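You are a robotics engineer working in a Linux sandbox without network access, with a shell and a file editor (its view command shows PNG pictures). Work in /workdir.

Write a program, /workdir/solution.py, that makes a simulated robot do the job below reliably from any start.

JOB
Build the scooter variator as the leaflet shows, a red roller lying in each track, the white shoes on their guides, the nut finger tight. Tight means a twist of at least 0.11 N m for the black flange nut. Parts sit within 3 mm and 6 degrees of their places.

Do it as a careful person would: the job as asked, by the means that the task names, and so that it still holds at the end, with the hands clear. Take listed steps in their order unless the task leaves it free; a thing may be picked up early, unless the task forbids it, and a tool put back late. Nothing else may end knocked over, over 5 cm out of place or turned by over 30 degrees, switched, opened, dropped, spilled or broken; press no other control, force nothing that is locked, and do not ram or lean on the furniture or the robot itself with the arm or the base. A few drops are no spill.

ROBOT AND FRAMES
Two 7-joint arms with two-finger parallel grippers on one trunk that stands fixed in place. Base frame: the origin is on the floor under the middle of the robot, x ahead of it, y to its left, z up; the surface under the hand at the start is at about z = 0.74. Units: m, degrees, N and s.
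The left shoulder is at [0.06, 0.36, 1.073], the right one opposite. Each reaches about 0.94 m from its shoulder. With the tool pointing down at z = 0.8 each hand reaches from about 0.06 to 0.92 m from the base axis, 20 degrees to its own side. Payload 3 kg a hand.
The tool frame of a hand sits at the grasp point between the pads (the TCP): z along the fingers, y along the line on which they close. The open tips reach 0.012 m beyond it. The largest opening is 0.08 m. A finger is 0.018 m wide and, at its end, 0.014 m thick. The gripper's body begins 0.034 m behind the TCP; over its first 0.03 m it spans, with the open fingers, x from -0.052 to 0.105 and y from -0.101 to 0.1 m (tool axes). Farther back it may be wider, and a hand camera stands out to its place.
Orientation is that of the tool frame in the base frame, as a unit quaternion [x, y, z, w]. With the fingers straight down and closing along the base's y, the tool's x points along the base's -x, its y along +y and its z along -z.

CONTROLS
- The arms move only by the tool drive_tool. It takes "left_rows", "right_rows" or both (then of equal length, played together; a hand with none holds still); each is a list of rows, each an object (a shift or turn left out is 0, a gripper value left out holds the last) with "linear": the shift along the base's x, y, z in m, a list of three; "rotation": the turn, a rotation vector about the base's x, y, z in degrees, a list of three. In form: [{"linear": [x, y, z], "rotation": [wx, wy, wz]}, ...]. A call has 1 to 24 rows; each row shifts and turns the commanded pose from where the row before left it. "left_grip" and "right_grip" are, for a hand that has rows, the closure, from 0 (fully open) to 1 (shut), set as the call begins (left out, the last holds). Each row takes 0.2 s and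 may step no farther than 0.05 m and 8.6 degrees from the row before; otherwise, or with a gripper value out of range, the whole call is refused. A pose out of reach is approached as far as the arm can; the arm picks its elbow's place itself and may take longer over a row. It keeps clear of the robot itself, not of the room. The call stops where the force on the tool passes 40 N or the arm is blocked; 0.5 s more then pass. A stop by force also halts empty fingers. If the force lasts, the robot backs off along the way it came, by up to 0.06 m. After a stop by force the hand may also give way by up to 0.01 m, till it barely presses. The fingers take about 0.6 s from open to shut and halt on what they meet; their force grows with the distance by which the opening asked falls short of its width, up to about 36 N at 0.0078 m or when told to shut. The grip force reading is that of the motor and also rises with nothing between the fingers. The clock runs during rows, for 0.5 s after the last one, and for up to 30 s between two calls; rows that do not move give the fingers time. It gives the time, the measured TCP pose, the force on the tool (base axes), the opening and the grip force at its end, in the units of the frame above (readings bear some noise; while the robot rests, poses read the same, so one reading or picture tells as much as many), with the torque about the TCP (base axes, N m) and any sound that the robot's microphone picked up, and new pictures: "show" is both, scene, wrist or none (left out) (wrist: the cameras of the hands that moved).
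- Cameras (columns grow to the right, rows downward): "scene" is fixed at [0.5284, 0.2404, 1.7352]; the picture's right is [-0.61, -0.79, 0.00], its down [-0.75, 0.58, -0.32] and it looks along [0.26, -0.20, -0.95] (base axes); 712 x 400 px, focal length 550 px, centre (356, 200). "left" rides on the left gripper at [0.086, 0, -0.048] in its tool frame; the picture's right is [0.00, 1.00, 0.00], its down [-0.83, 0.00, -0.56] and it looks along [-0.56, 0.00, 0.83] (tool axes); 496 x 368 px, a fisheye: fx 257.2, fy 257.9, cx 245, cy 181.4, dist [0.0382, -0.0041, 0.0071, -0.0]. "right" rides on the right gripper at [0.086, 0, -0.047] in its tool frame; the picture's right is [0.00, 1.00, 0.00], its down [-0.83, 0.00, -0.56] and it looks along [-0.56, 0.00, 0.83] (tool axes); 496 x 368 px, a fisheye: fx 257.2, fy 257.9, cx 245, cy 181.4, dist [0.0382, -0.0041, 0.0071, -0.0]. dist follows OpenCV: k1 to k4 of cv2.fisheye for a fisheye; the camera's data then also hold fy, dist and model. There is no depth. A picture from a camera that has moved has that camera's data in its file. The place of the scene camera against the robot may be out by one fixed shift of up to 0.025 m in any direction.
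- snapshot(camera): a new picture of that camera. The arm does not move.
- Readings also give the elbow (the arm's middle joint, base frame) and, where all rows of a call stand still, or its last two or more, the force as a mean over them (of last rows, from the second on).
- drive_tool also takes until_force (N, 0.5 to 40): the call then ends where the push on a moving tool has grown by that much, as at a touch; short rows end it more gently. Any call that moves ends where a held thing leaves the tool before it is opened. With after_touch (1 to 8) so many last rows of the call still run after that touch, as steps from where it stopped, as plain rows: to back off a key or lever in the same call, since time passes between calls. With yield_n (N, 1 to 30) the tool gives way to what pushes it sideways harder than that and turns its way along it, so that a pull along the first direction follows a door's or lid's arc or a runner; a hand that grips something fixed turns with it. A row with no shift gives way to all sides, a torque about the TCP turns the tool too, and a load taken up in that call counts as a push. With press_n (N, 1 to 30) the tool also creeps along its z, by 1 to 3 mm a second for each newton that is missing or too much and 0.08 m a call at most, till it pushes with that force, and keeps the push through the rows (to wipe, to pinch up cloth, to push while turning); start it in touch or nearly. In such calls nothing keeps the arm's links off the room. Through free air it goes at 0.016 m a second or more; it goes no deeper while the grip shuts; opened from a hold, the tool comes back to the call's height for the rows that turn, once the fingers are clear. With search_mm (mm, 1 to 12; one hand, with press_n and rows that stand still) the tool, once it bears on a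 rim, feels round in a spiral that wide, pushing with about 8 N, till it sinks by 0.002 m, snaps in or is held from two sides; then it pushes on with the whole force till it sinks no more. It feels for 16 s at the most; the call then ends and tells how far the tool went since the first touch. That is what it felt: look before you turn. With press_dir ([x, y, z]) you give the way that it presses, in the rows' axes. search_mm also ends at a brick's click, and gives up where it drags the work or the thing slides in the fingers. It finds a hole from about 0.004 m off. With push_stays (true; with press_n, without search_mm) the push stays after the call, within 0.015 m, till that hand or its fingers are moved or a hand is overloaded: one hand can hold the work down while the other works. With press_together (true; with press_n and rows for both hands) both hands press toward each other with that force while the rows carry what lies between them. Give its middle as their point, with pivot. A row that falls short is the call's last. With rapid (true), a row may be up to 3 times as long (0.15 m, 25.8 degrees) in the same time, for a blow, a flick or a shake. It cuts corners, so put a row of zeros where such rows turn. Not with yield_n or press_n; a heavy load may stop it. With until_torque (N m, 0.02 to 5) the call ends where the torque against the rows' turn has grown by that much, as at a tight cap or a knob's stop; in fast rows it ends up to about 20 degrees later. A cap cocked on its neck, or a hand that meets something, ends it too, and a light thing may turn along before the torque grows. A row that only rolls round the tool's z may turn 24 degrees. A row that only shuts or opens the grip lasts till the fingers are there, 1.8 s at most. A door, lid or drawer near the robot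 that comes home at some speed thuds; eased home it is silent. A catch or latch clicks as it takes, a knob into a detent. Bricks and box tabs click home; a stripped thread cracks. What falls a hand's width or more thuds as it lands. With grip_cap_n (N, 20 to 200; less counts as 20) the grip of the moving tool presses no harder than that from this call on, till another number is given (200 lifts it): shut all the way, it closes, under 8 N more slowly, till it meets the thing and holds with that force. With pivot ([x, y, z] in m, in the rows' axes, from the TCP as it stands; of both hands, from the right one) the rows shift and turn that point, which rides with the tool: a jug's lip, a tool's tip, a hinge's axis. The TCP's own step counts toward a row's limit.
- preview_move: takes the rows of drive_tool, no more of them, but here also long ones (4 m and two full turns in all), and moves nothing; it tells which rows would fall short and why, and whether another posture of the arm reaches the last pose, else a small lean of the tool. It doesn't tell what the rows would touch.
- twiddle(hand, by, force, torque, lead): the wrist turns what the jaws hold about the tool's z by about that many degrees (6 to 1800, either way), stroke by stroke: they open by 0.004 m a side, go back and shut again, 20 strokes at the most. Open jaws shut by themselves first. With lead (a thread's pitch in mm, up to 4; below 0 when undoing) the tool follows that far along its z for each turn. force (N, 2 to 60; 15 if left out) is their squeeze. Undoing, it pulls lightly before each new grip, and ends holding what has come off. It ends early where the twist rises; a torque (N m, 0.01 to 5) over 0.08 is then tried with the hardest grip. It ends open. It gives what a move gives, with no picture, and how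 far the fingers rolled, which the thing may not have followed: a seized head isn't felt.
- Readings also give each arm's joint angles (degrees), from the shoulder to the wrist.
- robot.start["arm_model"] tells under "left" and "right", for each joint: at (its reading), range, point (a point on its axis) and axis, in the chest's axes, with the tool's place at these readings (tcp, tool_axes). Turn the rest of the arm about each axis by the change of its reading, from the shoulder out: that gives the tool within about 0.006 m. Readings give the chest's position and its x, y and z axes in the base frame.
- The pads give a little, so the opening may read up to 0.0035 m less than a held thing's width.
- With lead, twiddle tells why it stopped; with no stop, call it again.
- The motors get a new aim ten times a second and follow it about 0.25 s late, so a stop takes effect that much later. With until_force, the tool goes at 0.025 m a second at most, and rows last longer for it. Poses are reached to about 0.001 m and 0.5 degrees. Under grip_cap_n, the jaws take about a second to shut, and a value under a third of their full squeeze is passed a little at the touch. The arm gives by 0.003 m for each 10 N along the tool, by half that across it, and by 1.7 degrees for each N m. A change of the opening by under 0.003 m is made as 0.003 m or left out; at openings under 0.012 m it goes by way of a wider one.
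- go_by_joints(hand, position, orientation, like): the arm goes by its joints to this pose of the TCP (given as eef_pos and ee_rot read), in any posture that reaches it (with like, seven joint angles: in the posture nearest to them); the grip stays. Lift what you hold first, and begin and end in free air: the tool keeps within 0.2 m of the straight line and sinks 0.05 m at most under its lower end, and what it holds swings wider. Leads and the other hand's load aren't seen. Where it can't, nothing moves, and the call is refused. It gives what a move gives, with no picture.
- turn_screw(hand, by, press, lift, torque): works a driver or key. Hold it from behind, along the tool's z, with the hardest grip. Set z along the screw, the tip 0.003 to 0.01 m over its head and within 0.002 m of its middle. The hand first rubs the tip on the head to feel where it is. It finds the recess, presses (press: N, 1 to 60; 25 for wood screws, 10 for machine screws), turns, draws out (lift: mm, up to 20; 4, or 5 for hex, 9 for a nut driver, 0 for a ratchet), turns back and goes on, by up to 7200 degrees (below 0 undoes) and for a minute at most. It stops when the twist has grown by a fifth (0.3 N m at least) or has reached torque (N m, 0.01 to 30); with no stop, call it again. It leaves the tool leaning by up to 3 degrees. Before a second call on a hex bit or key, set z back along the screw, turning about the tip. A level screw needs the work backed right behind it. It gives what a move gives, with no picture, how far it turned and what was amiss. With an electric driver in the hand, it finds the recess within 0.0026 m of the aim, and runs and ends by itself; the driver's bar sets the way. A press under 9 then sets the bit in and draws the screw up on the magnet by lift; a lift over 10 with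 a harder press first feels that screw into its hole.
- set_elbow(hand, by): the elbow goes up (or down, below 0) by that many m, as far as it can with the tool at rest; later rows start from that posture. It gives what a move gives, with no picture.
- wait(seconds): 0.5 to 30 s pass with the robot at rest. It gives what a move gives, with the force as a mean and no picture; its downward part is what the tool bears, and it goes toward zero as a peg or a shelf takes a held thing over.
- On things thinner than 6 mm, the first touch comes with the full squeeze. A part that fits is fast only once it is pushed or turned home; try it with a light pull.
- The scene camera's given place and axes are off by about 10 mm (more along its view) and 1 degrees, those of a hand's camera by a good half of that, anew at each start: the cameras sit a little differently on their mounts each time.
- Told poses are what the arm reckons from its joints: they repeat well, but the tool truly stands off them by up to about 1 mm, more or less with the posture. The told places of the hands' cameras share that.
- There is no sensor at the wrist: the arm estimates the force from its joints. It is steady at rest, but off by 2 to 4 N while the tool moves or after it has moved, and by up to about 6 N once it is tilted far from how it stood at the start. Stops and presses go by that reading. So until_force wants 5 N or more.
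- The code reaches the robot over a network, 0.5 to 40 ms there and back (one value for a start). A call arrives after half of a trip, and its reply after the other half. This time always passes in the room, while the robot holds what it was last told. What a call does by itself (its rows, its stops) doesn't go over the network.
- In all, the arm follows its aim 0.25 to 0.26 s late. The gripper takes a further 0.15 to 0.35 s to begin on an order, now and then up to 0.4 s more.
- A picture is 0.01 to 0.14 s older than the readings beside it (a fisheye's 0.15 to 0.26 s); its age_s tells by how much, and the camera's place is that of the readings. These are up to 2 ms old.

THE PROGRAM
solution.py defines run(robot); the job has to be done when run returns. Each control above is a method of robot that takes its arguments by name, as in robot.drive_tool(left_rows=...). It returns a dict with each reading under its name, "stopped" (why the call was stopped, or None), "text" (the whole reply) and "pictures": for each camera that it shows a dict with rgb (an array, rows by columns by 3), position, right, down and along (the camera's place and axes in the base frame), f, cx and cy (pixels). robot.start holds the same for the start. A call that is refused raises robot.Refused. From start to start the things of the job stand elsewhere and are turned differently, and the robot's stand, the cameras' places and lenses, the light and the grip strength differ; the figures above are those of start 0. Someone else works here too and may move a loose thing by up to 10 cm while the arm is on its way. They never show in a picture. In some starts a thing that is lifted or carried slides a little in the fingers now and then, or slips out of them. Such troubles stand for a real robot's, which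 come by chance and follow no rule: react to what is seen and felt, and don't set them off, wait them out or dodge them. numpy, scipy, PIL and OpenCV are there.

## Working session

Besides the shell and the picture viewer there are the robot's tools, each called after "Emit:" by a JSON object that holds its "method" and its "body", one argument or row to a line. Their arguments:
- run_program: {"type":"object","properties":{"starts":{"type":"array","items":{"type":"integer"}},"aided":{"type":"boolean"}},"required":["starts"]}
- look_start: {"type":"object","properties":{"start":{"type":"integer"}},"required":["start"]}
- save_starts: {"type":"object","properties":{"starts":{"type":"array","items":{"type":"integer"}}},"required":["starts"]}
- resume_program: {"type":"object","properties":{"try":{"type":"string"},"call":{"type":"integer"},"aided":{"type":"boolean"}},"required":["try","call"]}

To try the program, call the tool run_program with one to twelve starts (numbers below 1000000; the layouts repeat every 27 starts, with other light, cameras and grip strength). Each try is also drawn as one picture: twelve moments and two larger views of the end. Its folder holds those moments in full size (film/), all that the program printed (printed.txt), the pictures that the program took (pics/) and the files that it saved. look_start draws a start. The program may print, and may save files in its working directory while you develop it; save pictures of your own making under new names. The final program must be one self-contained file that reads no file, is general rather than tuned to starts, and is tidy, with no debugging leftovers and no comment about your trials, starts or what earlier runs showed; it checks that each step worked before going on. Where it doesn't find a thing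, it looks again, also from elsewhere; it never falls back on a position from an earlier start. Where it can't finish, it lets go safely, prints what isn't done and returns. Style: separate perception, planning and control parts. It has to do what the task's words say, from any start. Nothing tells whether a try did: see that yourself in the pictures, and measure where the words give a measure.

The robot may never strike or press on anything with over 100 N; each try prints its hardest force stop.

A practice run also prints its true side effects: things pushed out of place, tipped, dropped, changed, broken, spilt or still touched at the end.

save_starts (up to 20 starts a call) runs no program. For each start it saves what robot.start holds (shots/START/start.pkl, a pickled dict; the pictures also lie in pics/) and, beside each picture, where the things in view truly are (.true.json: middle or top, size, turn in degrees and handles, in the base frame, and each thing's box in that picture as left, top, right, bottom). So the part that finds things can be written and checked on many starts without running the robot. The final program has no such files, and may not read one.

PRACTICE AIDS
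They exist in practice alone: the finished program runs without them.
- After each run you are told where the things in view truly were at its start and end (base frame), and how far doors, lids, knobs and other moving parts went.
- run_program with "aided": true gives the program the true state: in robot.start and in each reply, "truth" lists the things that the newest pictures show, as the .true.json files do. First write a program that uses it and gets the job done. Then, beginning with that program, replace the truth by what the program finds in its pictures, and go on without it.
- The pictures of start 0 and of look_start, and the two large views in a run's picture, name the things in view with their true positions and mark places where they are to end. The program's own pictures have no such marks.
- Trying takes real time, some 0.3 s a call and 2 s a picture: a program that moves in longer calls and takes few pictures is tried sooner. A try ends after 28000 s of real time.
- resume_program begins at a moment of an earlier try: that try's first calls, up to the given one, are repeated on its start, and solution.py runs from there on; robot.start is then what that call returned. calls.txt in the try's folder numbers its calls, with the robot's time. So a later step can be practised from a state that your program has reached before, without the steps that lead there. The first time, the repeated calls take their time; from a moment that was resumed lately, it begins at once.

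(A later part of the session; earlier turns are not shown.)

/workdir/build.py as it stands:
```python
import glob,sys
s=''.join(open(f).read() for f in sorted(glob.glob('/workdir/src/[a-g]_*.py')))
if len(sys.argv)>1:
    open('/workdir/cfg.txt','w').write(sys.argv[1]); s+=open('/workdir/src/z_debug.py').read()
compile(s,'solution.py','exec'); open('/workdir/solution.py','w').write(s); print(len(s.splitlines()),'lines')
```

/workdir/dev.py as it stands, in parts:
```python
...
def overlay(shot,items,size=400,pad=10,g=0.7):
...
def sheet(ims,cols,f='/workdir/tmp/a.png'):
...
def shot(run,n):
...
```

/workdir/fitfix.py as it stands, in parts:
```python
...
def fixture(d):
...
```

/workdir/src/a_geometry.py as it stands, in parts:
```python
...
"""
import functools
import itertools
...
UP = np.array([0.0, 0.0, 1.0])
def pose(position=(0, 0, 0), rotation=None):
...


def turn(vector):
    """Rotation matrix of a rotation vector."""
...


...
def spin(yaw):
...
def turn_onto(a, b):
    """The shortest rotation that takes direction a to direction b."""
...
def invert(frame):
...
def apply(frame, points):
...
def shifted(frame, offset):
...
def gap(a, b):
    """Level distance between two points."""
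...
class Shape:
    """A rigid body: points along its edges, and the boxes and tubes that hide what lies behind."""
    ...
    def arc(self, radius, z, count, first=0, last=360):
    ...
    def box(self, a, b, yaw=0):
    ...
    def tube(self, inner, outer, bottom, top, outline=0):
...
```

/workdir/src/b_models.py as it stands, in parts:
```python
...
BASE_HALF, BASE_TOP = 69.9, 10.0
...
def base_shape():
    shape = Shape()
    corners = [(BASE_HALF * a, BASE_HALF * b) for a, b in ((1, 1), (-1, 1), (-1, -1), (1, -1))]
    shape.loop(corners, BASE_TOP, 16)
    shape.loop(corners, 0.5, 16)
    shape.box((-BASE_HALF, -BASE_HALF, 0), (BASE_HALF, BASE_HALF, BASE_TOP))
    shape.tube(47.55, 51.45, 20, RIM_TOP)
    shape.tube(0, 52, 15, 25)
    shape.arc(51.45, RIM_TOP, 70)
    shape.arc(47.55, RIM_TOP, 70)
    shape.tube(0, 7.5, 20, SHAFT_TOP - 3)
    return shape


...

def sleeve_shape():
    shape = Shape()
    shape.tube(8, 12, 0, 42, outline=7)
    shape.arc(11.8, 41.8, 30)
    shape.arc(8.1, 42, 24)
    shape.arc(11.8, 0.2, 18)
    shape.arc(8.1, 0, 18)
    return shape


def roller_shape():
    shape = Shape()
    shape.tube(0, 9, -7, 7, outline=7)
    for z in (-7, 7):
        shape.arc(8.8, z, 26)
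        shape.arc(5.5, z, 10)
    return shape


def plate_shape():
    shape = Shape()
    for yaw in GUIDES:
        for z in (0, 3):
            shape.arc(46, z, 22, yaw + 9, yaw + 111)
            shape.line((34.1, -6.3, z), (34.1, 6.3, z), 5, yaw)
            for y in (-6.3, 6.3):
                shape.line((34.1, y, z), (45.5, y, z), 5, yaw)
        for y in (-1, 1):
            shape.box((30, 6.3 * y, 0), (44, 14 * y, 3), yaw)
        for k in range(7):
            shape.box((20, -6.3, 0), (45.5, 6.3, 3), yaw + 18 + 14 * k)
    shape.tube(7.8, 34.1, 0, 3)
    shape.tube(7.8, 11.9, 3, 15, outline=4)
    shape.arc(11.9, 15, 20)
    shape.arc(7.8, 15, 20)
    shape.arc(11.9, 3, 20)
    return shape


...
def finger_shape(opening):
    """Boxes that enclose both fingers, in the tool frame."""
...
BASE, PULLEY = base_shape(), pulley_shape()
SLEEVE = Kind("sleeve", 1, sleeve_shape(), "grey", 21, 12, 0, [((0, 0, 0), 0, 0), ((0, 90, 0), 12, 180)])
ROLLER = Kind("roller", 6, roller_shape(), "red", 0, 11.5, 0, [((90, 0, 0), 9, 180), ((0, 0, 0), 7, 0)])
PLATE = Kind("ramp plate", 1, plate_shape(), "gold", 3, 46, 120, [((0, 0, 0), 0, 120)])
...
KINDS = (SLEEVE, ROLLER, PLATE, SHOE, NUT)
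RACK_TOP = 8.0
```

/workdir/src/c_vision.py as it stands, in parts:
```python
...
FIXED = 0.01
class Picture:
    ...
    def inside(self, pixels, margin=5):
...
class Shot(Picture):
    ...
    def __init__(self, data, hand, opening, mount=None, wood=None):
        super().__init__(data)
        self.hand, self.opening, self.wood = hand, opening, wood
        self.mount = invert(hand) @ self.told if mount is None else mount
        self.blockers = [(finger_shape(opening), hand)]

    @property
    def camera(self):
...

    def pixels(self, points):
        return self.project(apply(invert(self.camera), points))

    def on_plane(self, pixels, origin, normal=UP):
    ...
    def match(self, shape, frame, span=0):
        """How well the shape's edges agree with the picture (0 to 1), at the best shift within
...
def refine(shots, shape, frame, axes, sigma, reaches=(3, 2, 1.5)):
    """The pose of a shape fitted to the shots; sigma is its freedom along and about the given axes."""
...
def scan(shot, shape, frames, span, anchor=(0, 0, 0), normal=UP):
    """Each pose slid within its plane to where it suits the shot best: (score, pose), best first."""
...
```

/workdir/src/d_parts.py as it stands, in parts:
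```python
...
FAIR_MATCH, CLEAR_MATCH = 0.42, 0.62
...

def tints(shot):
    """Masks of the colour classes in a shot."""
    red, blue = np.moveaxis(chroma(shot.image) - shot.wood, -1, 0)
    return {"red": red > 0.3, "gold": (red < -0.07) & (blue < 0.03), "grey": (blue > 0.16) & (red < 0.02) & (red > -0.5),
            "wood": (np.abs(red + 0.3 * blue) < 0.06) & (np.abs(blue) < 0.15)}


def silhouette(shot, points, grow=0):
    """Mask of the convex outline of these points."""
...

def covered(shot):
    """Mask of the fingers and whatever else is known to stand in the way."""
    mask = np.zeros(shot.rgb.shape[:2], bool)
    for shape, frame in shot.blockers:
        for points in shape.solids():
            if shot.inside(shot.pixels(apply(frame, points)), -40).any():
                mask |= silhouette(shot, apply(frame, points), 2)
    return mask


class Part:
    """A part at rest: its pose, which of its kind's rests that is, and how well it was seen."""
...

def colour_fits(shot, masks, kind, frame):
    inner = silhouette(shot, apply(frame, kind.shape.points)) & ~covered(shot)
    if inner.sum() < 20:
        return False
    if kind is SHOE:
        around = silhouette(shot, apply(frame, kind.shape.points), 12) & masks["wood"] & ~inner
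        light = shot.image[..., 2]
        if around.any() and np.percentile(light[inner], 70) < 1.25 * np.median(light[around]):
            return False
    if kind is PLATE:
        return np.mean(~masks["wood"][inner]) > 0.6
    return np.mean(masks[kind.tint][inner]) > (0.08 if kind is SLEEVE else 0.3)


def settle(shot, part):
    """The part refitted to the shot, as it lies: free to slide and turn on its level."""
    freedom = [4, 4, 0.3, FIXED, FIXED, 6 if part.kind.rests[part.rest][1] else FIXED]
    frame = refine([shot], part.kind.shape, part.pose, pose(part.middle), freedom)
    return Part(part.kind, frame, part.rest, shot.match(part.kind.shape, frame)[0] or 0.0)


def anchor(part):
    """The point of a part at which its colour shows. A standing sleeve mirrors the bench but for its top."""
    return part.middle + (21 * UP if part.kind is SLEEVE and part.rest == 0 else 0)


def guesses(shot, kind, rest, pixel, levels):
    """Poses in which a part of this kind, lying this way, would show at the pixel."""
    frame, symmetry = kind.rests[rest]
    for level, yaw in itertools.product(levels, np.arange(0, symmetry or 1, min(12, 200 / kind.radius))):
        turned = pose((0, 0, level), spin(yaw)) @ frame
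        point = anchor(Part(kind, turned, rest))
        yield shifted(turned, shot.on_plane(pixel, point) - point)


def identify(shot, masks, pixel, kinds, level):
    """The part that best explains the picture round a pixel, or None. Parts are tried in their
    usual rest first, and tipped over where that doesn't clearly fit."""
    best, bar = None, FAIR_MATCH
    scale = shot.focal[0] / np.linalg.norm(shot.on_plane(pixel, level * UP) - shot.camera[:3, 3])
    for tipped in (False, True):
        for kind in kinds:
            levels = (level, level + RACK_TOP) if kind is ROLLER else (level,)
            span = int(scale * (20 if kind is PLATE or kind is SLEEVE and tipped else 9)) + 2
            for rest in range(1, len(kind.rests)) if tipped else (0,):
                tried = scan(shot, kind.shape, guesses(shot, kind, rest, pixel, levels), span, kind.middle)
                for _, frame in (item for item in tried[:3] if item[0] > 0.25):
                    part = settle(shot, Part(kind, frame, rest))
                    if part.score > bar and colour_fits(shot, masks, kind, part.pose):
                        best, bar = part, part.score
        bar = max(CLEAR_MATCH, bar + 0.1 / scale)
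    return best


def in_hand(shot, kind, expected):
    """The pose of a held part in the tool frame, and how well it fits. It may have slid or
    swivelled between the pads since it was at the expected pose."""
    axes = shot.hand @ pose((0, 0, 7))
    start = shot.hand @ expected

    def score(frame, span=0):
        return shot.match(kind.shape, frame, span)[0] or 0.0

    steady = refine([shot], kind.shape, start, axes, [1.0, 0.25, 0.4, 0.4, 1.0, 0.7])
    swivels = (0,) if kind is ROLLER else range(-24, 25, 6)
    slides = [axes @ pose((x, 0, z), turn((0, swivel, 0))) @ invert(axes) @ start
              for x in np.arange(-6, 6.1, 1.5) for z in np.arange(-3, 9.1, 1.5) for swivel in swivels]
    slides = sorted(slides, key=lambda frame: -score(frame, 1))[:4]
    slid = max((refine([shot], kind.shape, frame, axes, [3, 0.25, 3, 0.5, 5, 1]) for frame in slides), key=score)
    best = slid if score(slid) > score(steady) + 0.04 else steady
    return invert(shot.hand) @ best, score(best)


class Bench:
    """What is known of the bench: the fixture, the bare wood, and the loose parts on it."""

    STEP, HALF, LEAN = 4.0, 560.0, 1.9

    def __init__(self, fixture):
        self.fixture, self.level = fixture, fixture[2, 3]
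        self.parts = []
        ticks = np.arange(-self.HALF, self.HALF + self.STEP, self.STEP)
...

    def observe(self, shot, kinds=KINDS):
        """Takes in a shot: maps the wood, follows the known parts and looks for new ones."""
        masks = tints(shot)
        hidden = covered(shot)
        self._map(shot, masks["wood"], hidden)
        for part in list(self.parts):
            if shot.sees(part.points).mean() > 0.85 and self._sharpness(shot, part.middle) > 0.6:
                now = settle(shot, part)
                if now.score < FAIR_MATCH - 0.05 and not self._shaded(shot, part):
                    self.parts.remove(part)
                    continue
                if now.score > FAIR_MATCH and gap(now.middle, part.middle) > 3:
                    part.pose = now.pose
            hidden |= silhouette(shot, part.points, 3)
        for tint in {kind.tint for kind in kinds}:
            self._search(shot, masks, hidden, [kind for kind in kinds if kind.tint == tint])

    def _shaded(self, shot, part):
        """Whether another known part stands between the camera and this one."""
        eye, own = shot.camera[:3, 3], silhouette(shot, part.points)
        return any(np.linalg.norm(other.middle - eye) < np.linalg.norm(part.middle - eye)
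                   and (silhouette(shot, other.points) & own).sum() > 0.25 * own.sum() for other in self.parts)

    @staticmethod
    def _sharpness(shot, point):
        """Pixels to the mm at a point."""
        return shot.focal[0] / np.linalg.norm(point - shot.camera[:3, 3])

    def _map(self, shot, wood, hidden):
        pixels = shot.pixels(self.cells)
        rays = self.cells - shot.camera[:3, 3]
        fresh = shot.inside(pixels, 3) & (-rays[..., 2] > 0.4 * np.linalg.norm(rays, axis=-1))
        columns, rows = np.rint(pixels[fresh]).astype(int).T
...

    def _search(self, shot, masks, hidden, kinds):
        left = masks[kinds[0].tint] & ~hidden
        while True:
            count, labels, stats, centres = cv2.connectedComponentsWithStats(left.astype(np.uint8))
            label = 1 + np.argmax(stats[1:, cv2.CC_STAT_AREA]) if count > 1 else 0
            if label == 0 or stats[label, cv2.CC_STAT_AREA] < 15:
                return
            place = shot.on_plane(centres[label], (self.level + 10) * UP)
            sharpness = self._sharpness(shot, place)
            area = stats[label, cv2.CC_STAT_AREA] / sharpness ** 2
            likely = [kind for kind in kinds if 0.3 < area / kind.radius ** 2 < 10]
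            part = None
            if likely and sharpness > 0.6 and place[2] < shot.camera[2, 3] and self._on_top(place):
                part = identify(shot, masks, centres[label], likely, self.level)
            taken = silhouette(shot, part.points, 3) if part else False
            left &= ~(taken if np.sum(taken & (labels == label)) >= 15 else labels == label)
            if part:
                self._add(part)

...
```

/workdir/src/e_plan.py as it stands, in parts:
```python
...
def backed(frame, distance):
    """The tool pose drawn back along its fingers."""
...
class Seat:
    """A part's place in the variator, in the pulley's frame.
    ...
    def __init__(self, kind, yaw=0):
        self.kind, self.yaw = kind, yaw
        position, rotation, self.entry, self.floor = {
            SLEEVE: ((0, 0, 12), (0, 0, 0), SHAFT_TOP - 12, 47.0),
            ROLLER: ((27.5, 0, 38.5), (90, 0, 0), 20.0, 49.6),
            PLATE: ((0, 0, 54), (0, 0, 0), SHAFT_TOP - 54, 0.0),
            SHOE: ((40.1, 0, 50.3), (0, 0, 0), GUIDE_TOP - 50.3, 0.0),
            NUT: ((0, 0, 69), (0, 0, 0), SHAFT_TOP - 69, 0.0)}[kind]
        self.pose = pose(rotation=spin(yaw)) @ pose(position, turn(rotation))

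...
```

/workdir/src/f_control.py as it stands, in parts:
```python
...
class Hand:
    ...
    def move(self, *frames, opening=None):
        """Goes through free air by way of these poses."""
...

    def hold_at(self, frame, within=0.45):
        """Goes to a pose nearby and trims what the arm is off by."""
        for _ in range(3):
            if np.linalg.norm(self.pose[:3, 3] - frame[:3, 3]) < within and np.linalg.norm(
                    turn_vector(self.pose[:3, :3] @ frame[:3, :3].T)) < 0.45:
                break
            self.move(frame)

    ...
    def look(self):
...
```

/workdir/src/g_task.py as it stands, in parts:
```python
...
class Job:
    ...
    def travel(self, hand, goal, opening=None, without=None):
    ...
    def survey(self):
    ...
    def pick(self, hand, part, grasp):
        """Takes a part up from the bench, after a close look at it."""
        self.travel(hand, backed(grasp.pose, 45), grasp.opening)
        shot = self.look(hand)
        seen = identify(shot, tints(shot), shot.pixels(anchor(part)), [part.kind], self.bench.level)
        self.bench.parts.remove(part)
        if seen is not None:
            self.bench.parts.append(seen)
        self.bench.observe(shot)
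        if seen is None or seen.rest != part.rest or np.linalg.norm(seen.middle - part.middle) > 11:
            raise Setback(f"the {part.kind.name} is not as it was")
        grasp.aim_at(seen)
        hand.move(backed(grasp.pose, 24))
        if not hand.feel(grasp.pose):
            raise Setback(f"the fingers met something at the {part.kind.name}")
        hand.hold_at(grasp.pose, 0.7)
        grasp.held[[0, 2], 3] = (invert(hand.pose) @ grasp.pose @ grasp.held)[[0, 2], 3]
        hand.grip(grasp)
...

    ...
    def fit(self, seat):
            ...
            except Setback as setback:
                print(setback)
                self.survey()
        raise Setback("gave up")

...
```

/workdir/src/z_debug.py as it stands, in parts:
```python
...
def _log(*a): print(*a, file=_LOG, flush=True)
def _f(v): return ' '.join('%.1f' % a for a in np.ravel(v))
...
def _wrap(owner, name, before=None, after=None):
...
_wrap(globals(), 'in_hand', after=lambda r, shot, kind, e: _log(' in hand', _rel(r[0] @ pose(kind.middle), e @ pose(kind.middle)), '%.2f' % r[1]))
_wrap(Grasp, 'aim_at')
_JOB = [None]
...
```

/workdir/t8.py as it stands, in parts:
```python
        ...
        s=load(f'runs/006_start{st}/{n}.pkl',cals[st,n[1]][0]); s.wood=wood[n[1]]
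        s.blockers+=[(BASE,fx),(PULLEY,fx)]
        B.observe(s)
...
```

View /workdir/tmp/a.png

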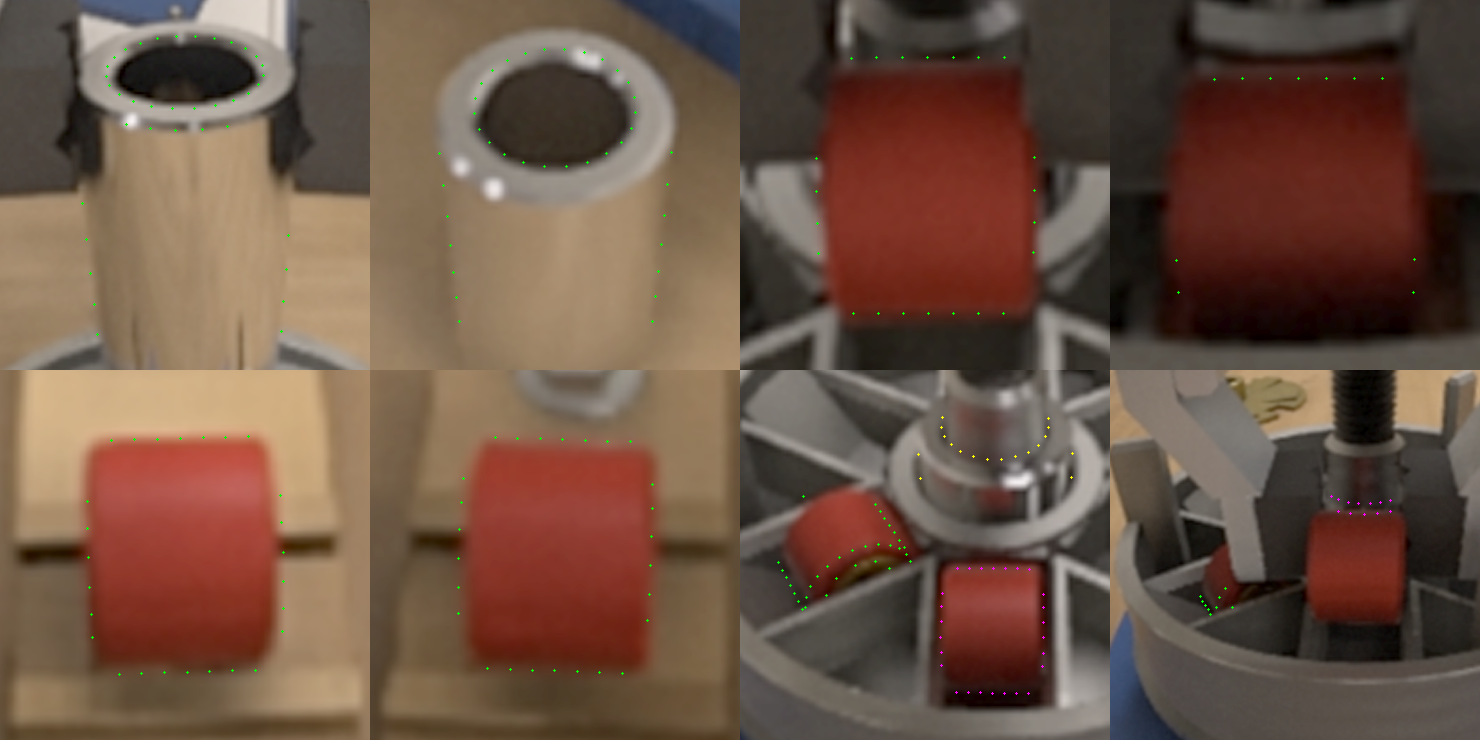

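```bash
cd /workdir; python - <<'E'
s=open('src/b_models.py').read()
i=s.index('def sleeve_shape'); j=s.index('def plate_shape')
s=s[:i]+'''def sleeve_shape():
    shape = Shape()
    shape.tube(7.9, 11.9, 0.4, 41.6, outline=6)
    for z in (0.4, 41.6):
        shape.arc(11.9, z, 28)
        shape.arc(7.9, z, 24)
    return shape


def roller_shape():
    shape = Shape()
    shape.tube(0, 8.95, -6.85, 6.85, outline=7)
    for z in (-6.85, 6.85):
        shape.arc(8.95, z, 24)
        shape.arc(5.5, z, 8)
    return shape


'''+s[j:]
open('src/b_models.py','w').write(s)
s=open('src/c_vision.py').read()
s=s.replace('''    def pixels(self, points):''','''    def for_kind(self, kind):
        """The shot as it shows this kind of part best: for a red one, blind to grey and to wood."""
        if kind.tint != "red":
            return self
        if self._red is None:
            self._red = copy.copy(self)
            self._red.image = np.clip(self.image @ np.float32([[1.6] * 3, [-3.0] * 3, [1.4] * 3]) + 70, 0, 400)
            self._red._field = None
        return self._red

    def pixels(self, points):''').replace('''        self.blockers = [(finger_shape(opening), hand)]
''','''        self.blockers = [(finger_shape(opening), hand)]
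        self._red = None
''')
open('src/c_vision.py','w').write(s)
s=open('src/a_geometry.py').read().replace("import functools","import copy\nimport functools"); open('src/a_geometry.py','w').write(s)
s=open('src/d_parts.py').read()
s=s.replace('''    freedom = [4, 4,''','''    shot = shot.for_kind(part.kind)
    freedom = [4, 4,''').replace("tried = scan(shot, kind.shape","tried = scan(shot.for_kind(kind), kind.shape").replace('''    axes = shot.hand @ pose((0, 0, 7))
''','''    shot = shot.for_kind(kind)
    axes = shot.hand @ pose((0, 0, 7))
''')
open('src/d_parts.py','w').write(s)
E
cat > t12.py <<'E'
from dev import *
ims=[]
def depth(s,kind,fr,tag):
    s2=s.for_kind(kind); m=apply(fr,kind.middle if kind is not SLEEVE else (0,0,42)); ray=m-s.camera[:3,3]; ray/=np.linalg.norm(ray)
    ax=pose(m,turn_onto(UP,ray)); out=[]
    for d in (-10,-6,-3,-1.5,0,1.5,3,6,10):
        f=refine([s2],kind.shape,shifted(fr,ray*d),ax,[2,2,.01,.3,.3,.5]); out.append('%.2f'%(s2.match(kind.shape,f)[0] or 0))
    f=refine([s2],kind.shape,fr,ax,[2,2,6,.3,.3,.5])
    print(tag,' '.join(out),'free',(invert(ax)@f@invert(fr)@ax)[:3,3])
    ims.append(overlay(s,[(kind.shape,f)],300,g=0.6))
s=shot(10,45); depth(s,SLEEVE,s.hand@s.held,45)
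s=shot(10,38); depth(s,SLEEVE,pose((664.5,-1.3,740)),38)
s=shot(10,112); depth(s,SLEEVE,s.fixture@Seat(SLEEVE).pose,112)
s=shot(10,52); depth(s,SLEEVE,s.fixture@Seat(SLEEVE).pose,52)
s=shot(10,64); depth(s,ROLLER,s.hand@s.held,64)
s=shot(10,108); depth(s,ROLLER,s.hand@s.held,108)
s=shot(10,54); depth(s,ROLLER,pose((754.6,379.7,757),spin(-90)@turn((90,0,0))),54)
s=shot(10,93); depth(s,ROLLER,pose((754.9,279.6,757),spin(-90)@turn((90,0,0))),93)
s=shot(10,112)
for y in (30,90): depth(s,ROLLER,s.fixture@Seat(ROLLER,y).pose,112)
sheet(ims,5)
E
python t12.py; python t8.py
```

```text
45 0.25 0.35 0.46 0.53 0.62 0.66 0.68 0.64 0.65 free [-0.19 -0.16  0.98]
38 0.59 0.69 0.75 0.79 0.79 0.79 0.77 0.71 0.68 free [0.3  0.47 0.29]
112 0.28 0.25 0.25 0.18 0.17 0.22 0.26 0.27 0.00 free [-0.54  0.37 -0.92]
52 0.51 0.54 0.59 0.57 0.61 0.62 0.68 0.53 0.00 free [0.56 0.13 0.28]
64 0.46 0.76 0.91 0.92 0.92 0.77 0.76 0.75 0.50 free [-0.39 -0.03  0.65]
108 0.71 0.80 0.82 0.82 0.79 0.74 0.72 0.57 0.45 free [ 0.53  0.4  -2.85]
54 0.63 0.77 0.83 0.84 0.87 0.87 0.88 0.85 0.84 free [0.29 0.31 3.09]
93 0.68 0.76 0.79 0.78 0.77 0.76 0.77 0.73 0.71 free [-0.41 -0.11  1.55]
112 0.35 0.45 0.68 0.72 0.73 0.74 0.73 0.63 0.51 free [-1.54 -1.41  0.7 ]
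112 0.52 0.61 0.65 0.64 0.65 0.66 0.66 0.64 0.67 free [0.18 0.6  2.23]
1 13 9s nut 0.68 e1.4; ram 0.66 e1.0; rol 0.67 e1.4; rol 0.72 e1.4; rol 0.73 e1.5; rol 0.77 e1.2; rol 0.77 e1.2; rol 0.78 e1.2; sho 0.57 e0.6; sho 0.60 e0.1; sho 0.60 e0.8; sle 0.68 e1.7; sle1 0.71 e126.0 BAD(735,7)
2 11 11s nut1 0.86 e1.9; ram 0.73 e1.5; rol 0.68 e0.6; rol 0.72 e0.5; rol 0.74 e4.0; rol 0.78 e0.5; rol 0.78 e6.0 BAD(756,385); sho 0.60 e1.2; sho 0.61 e1.3; sho 0.62 e1.5; sle 0.71 e0.8
4 12 12s nut 0.71 e3.6; ram 0.57 e3.6; rol 0.64 e1.2; rol 0.68 e2.5; rol 0.71 e1.5; rol 0.76 e5.5 BAD(755,385); rol 0.77 e0.6; rol 0.77 e0.7; sho 0.50 e2.2; sho 0.54 e2.4; sho 0.55 e2.3; sle 0.68 e0.2
6 12 11s nut 0.76 e1.7; ram 0.70 e1.5; rol 0.69 e0.6; rol 0.70 e2.9; rol 0.72 e0.5; rol 0.77 e0.5; rol 0.77 e3.3; rol 0.77 e4.7 BAD(756,334); sho 0.56 e1.5; sho 0.61 e1.2; sho 0.73 e1.5; sle 0.59 e0.6
10 12 11s nut 0.85 e0.8; ram 0.73 e3.3; rol 0.66 e1.2; rol 0.70 e0.4; rol 0.70 e0.8; rol 0.70 e2.1; rol 0.75 e4.4 BAD(755,384); rol 0.77 e0.7; sho 0.49 e0.7; sho 0.51 e0.8; sho 0.59 e1.8; sle 0.67 e1.0
12 12 12s nut 0.69 e0.5; ram 0.56 e1.9; rol 0.64 e2.1; rol 0.71 e2.0; rol 0.71 e2.3; rol 0.78 e5.1 BAD(757,335); rol 0.79 e3.2; rol 0.80 e6.7 BAD(755,386); sho 0.61 e0.5; sho 0.66 e0.9; sho 0.72 e1.3; sle 0.75 e0.8
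```

```bash
cd /workdir; python - <<'E'
s=open('src/d_parts.py').read()
i=s.index('def settle('); j=s.index('def anchor(')
s=s[:i]+'''def settle(shots, part):
    """The part refitted to the shots, as it lies: free to slide and turn on its level."""
    shots, shape = [shot.for_kind(part.kind) for shot in shots], part.kind.shape
    freedom = [4, 4, 0.2, FIXED, FIXED, 6 if part.kind.rests[part.rest][1] else FIXED]
    frame = refine(shots, shape, part.pose, pose(part.middle), freedom)
    return Part(part.kind, frame, part.rest, np.mean([shot.match(shape, frame)[0] or 0.0 for shot in shots]))


'''+s[j:]
i=s.index('def identify('); j=s.index('class Bench:')
s=s[:i]+'''def identify(shots, pixel, kinds, level):
    """The part that best explains the last shot round a pixel, and agrees with the others; or None.
    A part counts as tipped over only where that fits clearly better than its usual rest."""
    shot, best, bar = shots[-1], None, FAIR_MATCH
    scale = shot.focal[0] / np.linalg.norm(shot.on_plane(pixel, level * UP) - shot.camera[:3, 3])
    for tipped in (False, True):
        for kind in kinds:
            span = int(scale * (20 if kind is PLATE or kind is SLEEVE and tipped else 11)) + 2
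            rests = range(1, len(kind.rests)) if tipped else (0,)
            for rest, top in itertools.product(rests, (0, RACK_TOP) if kind is ROLLER else (0,)):
                tried = scan(shot.for_kind(kind), kind.shape, guesses(shot, kind, rest, pixel, level + top), span, kind.middle)
                for _, frame in (item for item in tried[:3] if item[0] > 0.25):
                    part = settle(shots, Part(kind, frame, rest))
                    if part.score > bar and colour_fits(shot, kind, part.pose):
                        best, bar = part, part.score
        bar = max(CLEAR_MATCH, bar + 0.1 / scale)
    return best


def in_hand(shot, kind, expected):
    """The pose of a held part in the tool frame, and how well it fits. One picture hardly tells
    depth, so the part is taken to sit as expected unless it is clearly seen to have slid."""
    shot = shot.for_kind(kind)
    axes, start = shot.hand @ pose((0, 0, 7)), shot.hand @ expected

    def score(frame, span=0):
        return shot.match(kind.shape, frame, span)[0] or 0.0

    def slid(x, z, swivel):
        return axes @ pose((x, 0, z), turn((0, swivel, 0))) @ invert(axes) @ start

    best = refine([shot], kind.shape, start, axes, [0.8, 0.25, 0.1, 0.3, 0.5, 0.7])
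    moved = np.linalg.norm(apply(best, kind.middle) - apply(start, kind.middle))
    if moved > 1.5 or score(best) < 0.55:
        swivels = (0,) if kind is ROLLER else range(-24, 25, 6)
        tried = [(score(slid(x, z, swivel), 1) - 0.012 * abs(x) - 0.002 * abs(swivel), x, z, swivel)
                 for x in (-4, -2, 0, 2, 4) for z in np.arange(-4, 10.1, 1.0) for swivel in swivels]
        fits = [refine([shot], kind.shape, slid(*slide), axes, [0.5, 0.25, 2, 0.4, 3, 0.7])
                for _, *slide in sorted(tried, reverse=True)[:3]]
        best = max(fits + [best], key=lambda frame: score(frame) + 0.03 * (frame is best and moved < 1.5))
    return invert(shot.hand) @ best, score(best)


'''+s[j:]
s=s.replace('''def guesses(shot, kind, rest, pixel, levels):''','''def guesses(shot, kind, rest, pixel, level):''').replace('''    for level, yaw in itertools.product(levels, np.arange(0, symmetry or 1, min(12, 200 / kind.radius))):''','''    for yaw in np.arange(0, symmetry or 1, min(12, 200 / kind.radius)):''')
s=s.replace('''def colour_fits(shot, masks, kind, frame):
    inner = silhouette(shot, apply(frame, kind.shape.points)) & ~covered(shot)
    if inner.sum() < 20:
        return False
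''','''def colour_fits(shot, kind, frame):
    """Whether the picture has the part's colour where it would show."""
    masks, whole = tints(shot), silhouette(shot, apply(frame, kind.shape.points))
    inner = whole & ~covered(shot)
    if inner.sum() < max(20, 0.5 * whole.sum()):
        return False
''')
s=s.replace("def tints(shot):","@functools.lru_cache(maxsize=4)\ndef tints(shot):").replace("def covered(shot):","@functools.lru_cache(maxsize=4)\ndef covered(shot):")
i=s.index('    def observe('); j=s.index('    @staticmethod\n    def _sharpness')
s=s[:i]+'''    def observe(self, shot):
        """Takes in a shot: maps the wood, forgets the parts that are gone and looks for new ones."""
        masks, hidden = tints(shot), covered(shot).copy()
        self._map(shot, masks["wood"], hidden)
        for part in sorted(self.parts, key=lambda part: np.linalg.norm(part.middle - shot.camera[:3, 3])):
            outline = silhouette(shot, part.points)
            in_view = shot.inside(shot.pixels(part.points)).all() and (outline & hidden).sum() < 0.1 * outline.sum()
            if in_view and self._sharpness(shot, part.middle) > 0.6 and not colour_fits(shot, part.kind, part.pose):
                self.parts.remove(part)
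            else:
                hidden |= silhouette(shot, part.points, 3)
        for tint in ("gold", "red", "grey"):
            self._search(shot, masks[tint] & ~hidden, [kind for kind in KINDS if kind.tint == tint])

'''+s[j:]
s=s.replace('''    def _search(self, shot, masks, hidden, kinds):
        left = masks[kinds[0].tint] & ~hidden
''','''    def _search(self, shot, left, kinds):
''').replace("identify(shot, masks, centres[label]","identify([shot], centres[label]")
open('src/d_parts.py','w').write(s)

s=open('src/b_models.py').read()
s=s.replace('''    shape.tube(0, 52, 15, 25)
    return shape


def sleeve''','''    for yaw in base_yaw + np.arange(0, 360, 90):
        shape.box((50, 50, 0), (66, 66, BASE_TOP + 7), yaw)
    shape.tube(0, 52, 15, 25)
    return shape


def sleeve''')
open('src/b_models.py','w').write(s)

s=open('src/g_task.py').read()
s=s.replace('''        self.travel(hand, backed(grasp.pose, 45), grasp.opening)
        shot = self.look(hand)
        seen = identify(shot, tints(shot), shot.pixels(anchor(part)), [part.kind], self.bench.level)
''','''        self.travel(hand, backed(grasp.pose, 105), grasp.opening)
        far = self.look(hand)
        hand.move(backed(grasp.pose, 42))
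        shot = self.look(hand)
        seen = identify([far, shot], shot.pixels(anchor(part)), [part.kind], self.bench.level)
''').replace("np.linalg.norm(seen.middle - part.middle) > 11","gap(seen.middle, part.middle) > 12").replace("hand.hold_at(grasp.pose, 0.7)","hand.hold_at(grasp.pose, 1.0)")
s=s.replace('''                print(setback)
                self.survey()''','''                print(setback)
                if "as it was" not in str(setback):
                    raise''').replace("for _ in range(3):\n            try","for _ in range(5):\n            try")
open('src/g_task.py','w').write(s)
s=open('src/f_control.py').read()
s=s.replace("within=0.45","within=0.6").replace("< 0.45:","< 0.6:").replace("for _ in range(3):\n            if np","for _ in range(2):\n            if np")
open('src/f_control.py','w').write(s)
s=open('src/e_plan.py').read()
s=s.replace("((27.5, 0, 38.5)","((28.0, 0, 38.2)")
open('src/e_plan.py','w').write(s)
s=open('src/z_debug.py').read()
s=s.replace("_wrap(Grasp, 'aim_at')","_wrap(globals(), 'identify', after=lambda p, shots, *a: len(shots) > 1 and _log(' seen', p and (p.rest, _f(p.middle), round(p.score, 2))))")
open('src/z_debug.py','w').write(s)
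E
python - <<'E'
s=open('/workdir/t8.py').read().replace("s.blockers+=[(BASE,fx),(PULLEY,fx)]","s.blockers+=[(FIX,fx)]").replace("e<4","e<7"); open('/workdir/t8.py','w').write(s)
E
python t8.py | sed 's/rol 0.[0-9]* e[0-9.]*; //g'; python build.py "{}"
cat > lg.py <<'E'
import sys,glob,re
f=glob.glob(f'/workdir/runs/{sys.argv[1]}*/log.txt')[0] if '_' not in sys.argv[1] else f'/workdir/runs/{sys.argv[1]}/log.txt'
a,b=(int(sys.argv[2]),int(sys.argv[3])) if len(sys.argv)>3 else (None,None)
n=0
for l in open(f):
    m=re.match(r'  #(\d+)',l)
    if m: n=int(m.group(1))
    if a is None:
        if not m or 'stopped' in l or 'twiddle' in l: print((l.rstrip() if m else '%d '%n+l.rstrip())[:200])
    elif a<=n<=b: print(l.rstrip()[:330])
E
```

```text
1 12 9s nut 0.68 e1.4; ram 0.66 e1.1; sho 0.57 e0.6; sho 0.60 e0.1; sho 0.60 e0.8; sle 0.68 e1.7
2 12 9s nut1 0.86 e1.9; ram 0.73 e1.5; sho 0.60 e1.2; sho 0.61 e1.3; sho 0.62 e1.5; sle 0.71 e0.8
4 12 11s nut 0.71 e3.6; ram 0.57 e3.5; sho 0.50 e2.2; sho 0.54 e2.4; sho 0.55 e1.1; sle 0.68 e0.2
6 12 9s nut 0.76 e1.7; ram 0.70 e1.6; sho 0.56 e1.5; sho 0.61 e1.2; sho 0.73 e1.5; sle 0.59 e0.6
10 12 9s nut 0.85 e0.8; ram 0.73 e3.3; sho 0.49 e0.7; sho 0.51 e0.8; sho 0.59 e1.8; sle 0.67 e1.0
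12 13 12s nut 0.69 e0.5; nut 0.69 e11.5 BAD(693,-120); ram 0.56 e1.9; sho 0.61 e0.5; sho 0.66 e0.9; sho 0.72 e1.3; sle 0.48 e55.0 BAD(753,-17)
1553 lines
```

Emit:
{"method": "run_program", "body": {
  "starts": [0],
  "aided": true
}}

```text
start 0: the program ran to its end; ended at 271 s after 156 calls; force stops 0; side effects: va roller5 is still touched; picture: runs/011_start0/film.png
truly, at the start (base frame, m): pulley sleeve middle [0.665, -0.001, 0.761], turned -65.0 degrees; ramp plate middle [0.869, -0.165, 0.747], turned -63.0 degrees; red roller weight middle [0.755, 0.38, 0.757], turned -90.0 degrees; red roller weight middle [0.755, 0.33, 0.757], turned -90.0 degrees; red roller weight middle [0.755, 0.28, 0.757], turned -90.0 degrees; red roller weight middle [0.855, 0.38, 0.757], turned -90.0 degrees; red roller weight middle [0.848, 0.33, 0.757], turned -90.0 degrees; red roller weight middle [0.855, 0.28, 0.757], turned -90.0 degrees; white guide shoe middle [0.679, -0.193, 0.749], turned -14.0 degrees; white guide shoe middle [0.664, -0.239, 0.749], turned 26.0 degrees; white guide shoe middle [0.741, -0.312, 0.749], turned 25.0 degrees; black flange nut middle [0.91, -0.28, 0.746], turned -77.0 degrees
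truly, at the end (base frame, m): pulley sleeve middle [0.785, 0.06, 0.773], turned 84.0 degrees; ramp plate middle [0.869, -0.165, 0.747], turned -63.0 degrees; red roller weight middle [0.785, 0.086, 0.778], turned -90.0 degrees; red roller weight middle [0.807, 0.073, 0.778], turned -150.0 degrees; red roller weight middle [0.763, 0.073, 0.778], turned -30.0 degrees; red roller weight middle [0.785, 0.034, 0.778], turned 90.0 degrees; red roller weight middle [0.762, 0.047, 0.778], turned 31.0 degrees; red roller weight middle [0.863, 0.28, 0.757], turned -88.0 degrees; white guide shoe middle [0.679, -0.193, 0.749], turned -14.0 degrees; white guide shoe middle [0.664, -0.239, 0.749], turned 26.0 degrees; white guide shoe middle [0.741, -0.312, 0.749], turned 25.0 degrees; black flange nut middle [0.91, -0.28, 0.746], turned -77.0 degrees; leaflet middle [1.078, 0.134, 0.873], turned -91.0 degrees; black damper rubber middle [0.685, -0.492, 0.754], turned -90.0 degrees; black damper rubber middle [0.685, -0.577, 0.754], turned -90.0 degrees; black damper rubber middle [0.81, -0.492, 0.754], turned -90.0 degrees
the fingers missed the roller
at)
    ~~~~~~~~^^^^^^
  File "solution.py", line 1509, in new
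    r = old(*a, **k)
  File "solution.py", line 1459, in fit
    self.fetch(seat)
    ~~~~~~~~~~^^^^^^
  File "solution.py", line 1392, in fetch
    return self.pick(self.fitter, part, grasp)
           ~~~~~~~~~^^^^^^^^^^^^^^^^^^^^^^^^^^
  File "solution.py", line 1509, in new
    r = old(*a, **k)
  File "solution.py", line 1361, in pick
    hand.grip(grasp)
    ~~~~~~~~~^^^^^^^
  File "solution.py", line 1244, in grip
    raise Setback(f"the fingers missed the {grasp.kind.name}")
<run_path>.Setback: the fingers missed the roller
```

```bash
cd /workdir; python lg.py 011
```

```text
34 survey: rol(847.3 328.4 757.1)0.74 rol(854.5 279.1 757.1)0.70 rol(856.6 380.8 749.1)0.71 rol(754.2 329.2 749.1)0.78 rol(755.5 378.7 757.1)0.77 rol(754.2 277.4 749.1)0.77 sle(664.6 0.0 761.1)0.73 ra
34 === fit sleeve 0 call 34 clock 78.3
34 pick left sleeve 664.6 0.0 761.1 yaw 210 tilt 0 cant 0 off 0 stretch 621
40  seen (0, '664.8 -1.1 761.0', np.float64(0.68))
47  in hand 0.1 -0.1 0.0 / 0.0 -0.2 0.0 0.63
47  fixture 0.3 0.2 -0.1 / -0.0 0.0 0.0 0.85
47  aim 784.4 59.5 799.4 from here 0.6 0.5 -72.7 / 0.1 0.6 -0.1
51  in hand 0.6 0.0 0.0 / -0.0 -0.1 -0.0 0.59
55 === fit roller 30 call 55 clock 115.9
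55 pick left roller 754.2 329.2 749.1 yaw 273 tilt 0 cant 0 off 5 stretch 616
59  seen (0, '754.7 328.9 757.1', np.float64(0.8))
66  in hand 0.7 -0.1 0.0 / 0.0 -0.0 -0.2 0.92
66  fixture -0.1 -0.1 0.2 / 0.1 -0.1 0.0 0.78
66  aim 802.3 70.0 803.0 from here -0.6 0.3 -17.0 / 0.3 -0.2 0.1
69  in hand 0.2 -0.1 0.0 / 0.0 -0.0 -0.1 0.80
73 === fit roller 90 call 73 clock 144.3
73 pick left roller 755.5 378.7 757.1 yaw 274 tilt 0 cant 0 off 5 stretch 615
77  seen (0, '754.5 379.4 757.0', np.float64(0.8))
85  in hand 0.3 -0.1 0.0 / 0.0 -0.0 -0.1 0.78
85  fixture 0.1 -0.3 -0.0 / 0.1 0.1 0.0 0.79
85  aim 784.9 82.9 801.9 from here -0.1 -0.2 -19.1 / 0.2 0.1 -0.0
88  in hand -0.0 -0.0 0.0 / 0.0 -0.0 -0.1 0.66
92 === fit roller 150 call 92 clock 172.8
92 pick left roller 754.6 268.9 749.1 yaw 269 tilt 0 cant 0 off 5 stretch 622
96  seen (0, '754.7 279.0 757.1', np.float64(0.82))
103  in hand 0.5 -0.1 0.0 / 0.0 0.0 -0.1 0.81
103  fixture 0.4 -0.0 0.0 / 0.0 0.0 0.0 0.78
103  aim 765.3 71.0 801.9 from here 1.0 -0.7 -19.0 / 0.3 -0.1 -0.2
107  in hand 0.1 -0.1 0.0 / 0.0 -0.0 -0.1 0.65
111 === fit roller 210 call 111 clock 199.0
111 pick left roller 847.3 328.4 757.1 yaw 265 tilt 0 cant -4 off 5 stretch 692
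115  seen (0, '847.4 329.2 757.0', np.float64(0.78))
122  in hand 0.0 -0.0 0.0 / 0.0 -0.0 -0.1 0.77
122  fixture 0.1 0.5 0.1 / -0.0 0.0 0.0 0.80
122  aim 764.6 47.9 802.0 from here 0.4 -0.2 -19.3 / 0.2 0.1 -0.0
126  in hand -0.2 -0.0 -0.0 / 0.0 -0.0 -0.0 0.68
130 === fit roller 270 call 130 clock 228.5
130 pick left roller 853.5 378.9 757.0 yaw 88 tilt 0 cant 4 off -5 stretch 698
134  seen (0, '854.5 378.7 757.1', np.float64(0.8))
142  in hand -0.2 -0.0 -0.0 / -0.0 -0.0 0.0 0.00
142  fixture 0.2 -0.4 0.4 / 0.0 0.1 0.0 0.80
142  aim 784.6 38.3 802.9 from here -0.1 -0.0 -17.4 / 0.1 0.1 0.2
145  in hand 0.0 0.0 0.0 / -0.0 0.0 0.0 0.00
149 === fit roller 330 call 149 clock 258.7
149 pick left roller 854.5 279.1 757.1 yaw 274 tilt 0 cant -8 off 5 stretch 691
153  seen (0, '854.1 279.5 757.0', np.float64(0.74))
  #156 l 4 left_grip=1.0 | 852.8 273.7 777.8 F -1.2 0.6 0.4 w0.0 stopped in row 3 (left hand): the held thing left the tool; the commanded pose is now the
156 Traceback (most recent call last):
156   File "solution.py", line 1551, in run
156     try: job.run()
156          ~~~~~~~^^
156   File "solution.py", line 1475, in run
156     self.fit(seat)
156     ~~~~~~~~^^^^^^
156   File "solution.py", line 1509, in new
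156     r = old(*a, **k)
156   File "solution.py", line 1459, in fit
156     self.fetch(seat)
156     ~~~~~~~~~~^^^^^^
156   File "solution.py", line 1392, in fetch
156     return self.pick(self.fitter, part, grasp)
156            ~~~~~~~~~^^^^^^^^^^^^^^^^^^^^^^^^^^
156   File "solution.py", line 1509, in new
156     r = old(*a, **k)
156   File "solution.py", line 1361, in pick
156     hand.grip(grasp)
156     ~~~~~~~~~^^^^^^^
156   File "solution.py", line 1244, in grip
156     raise Setback(f"the fingers missed the {grasp.kind.name}")
156 <run_path>.Setback: the fingers missed the roller
156 
156 end; real time 153
```

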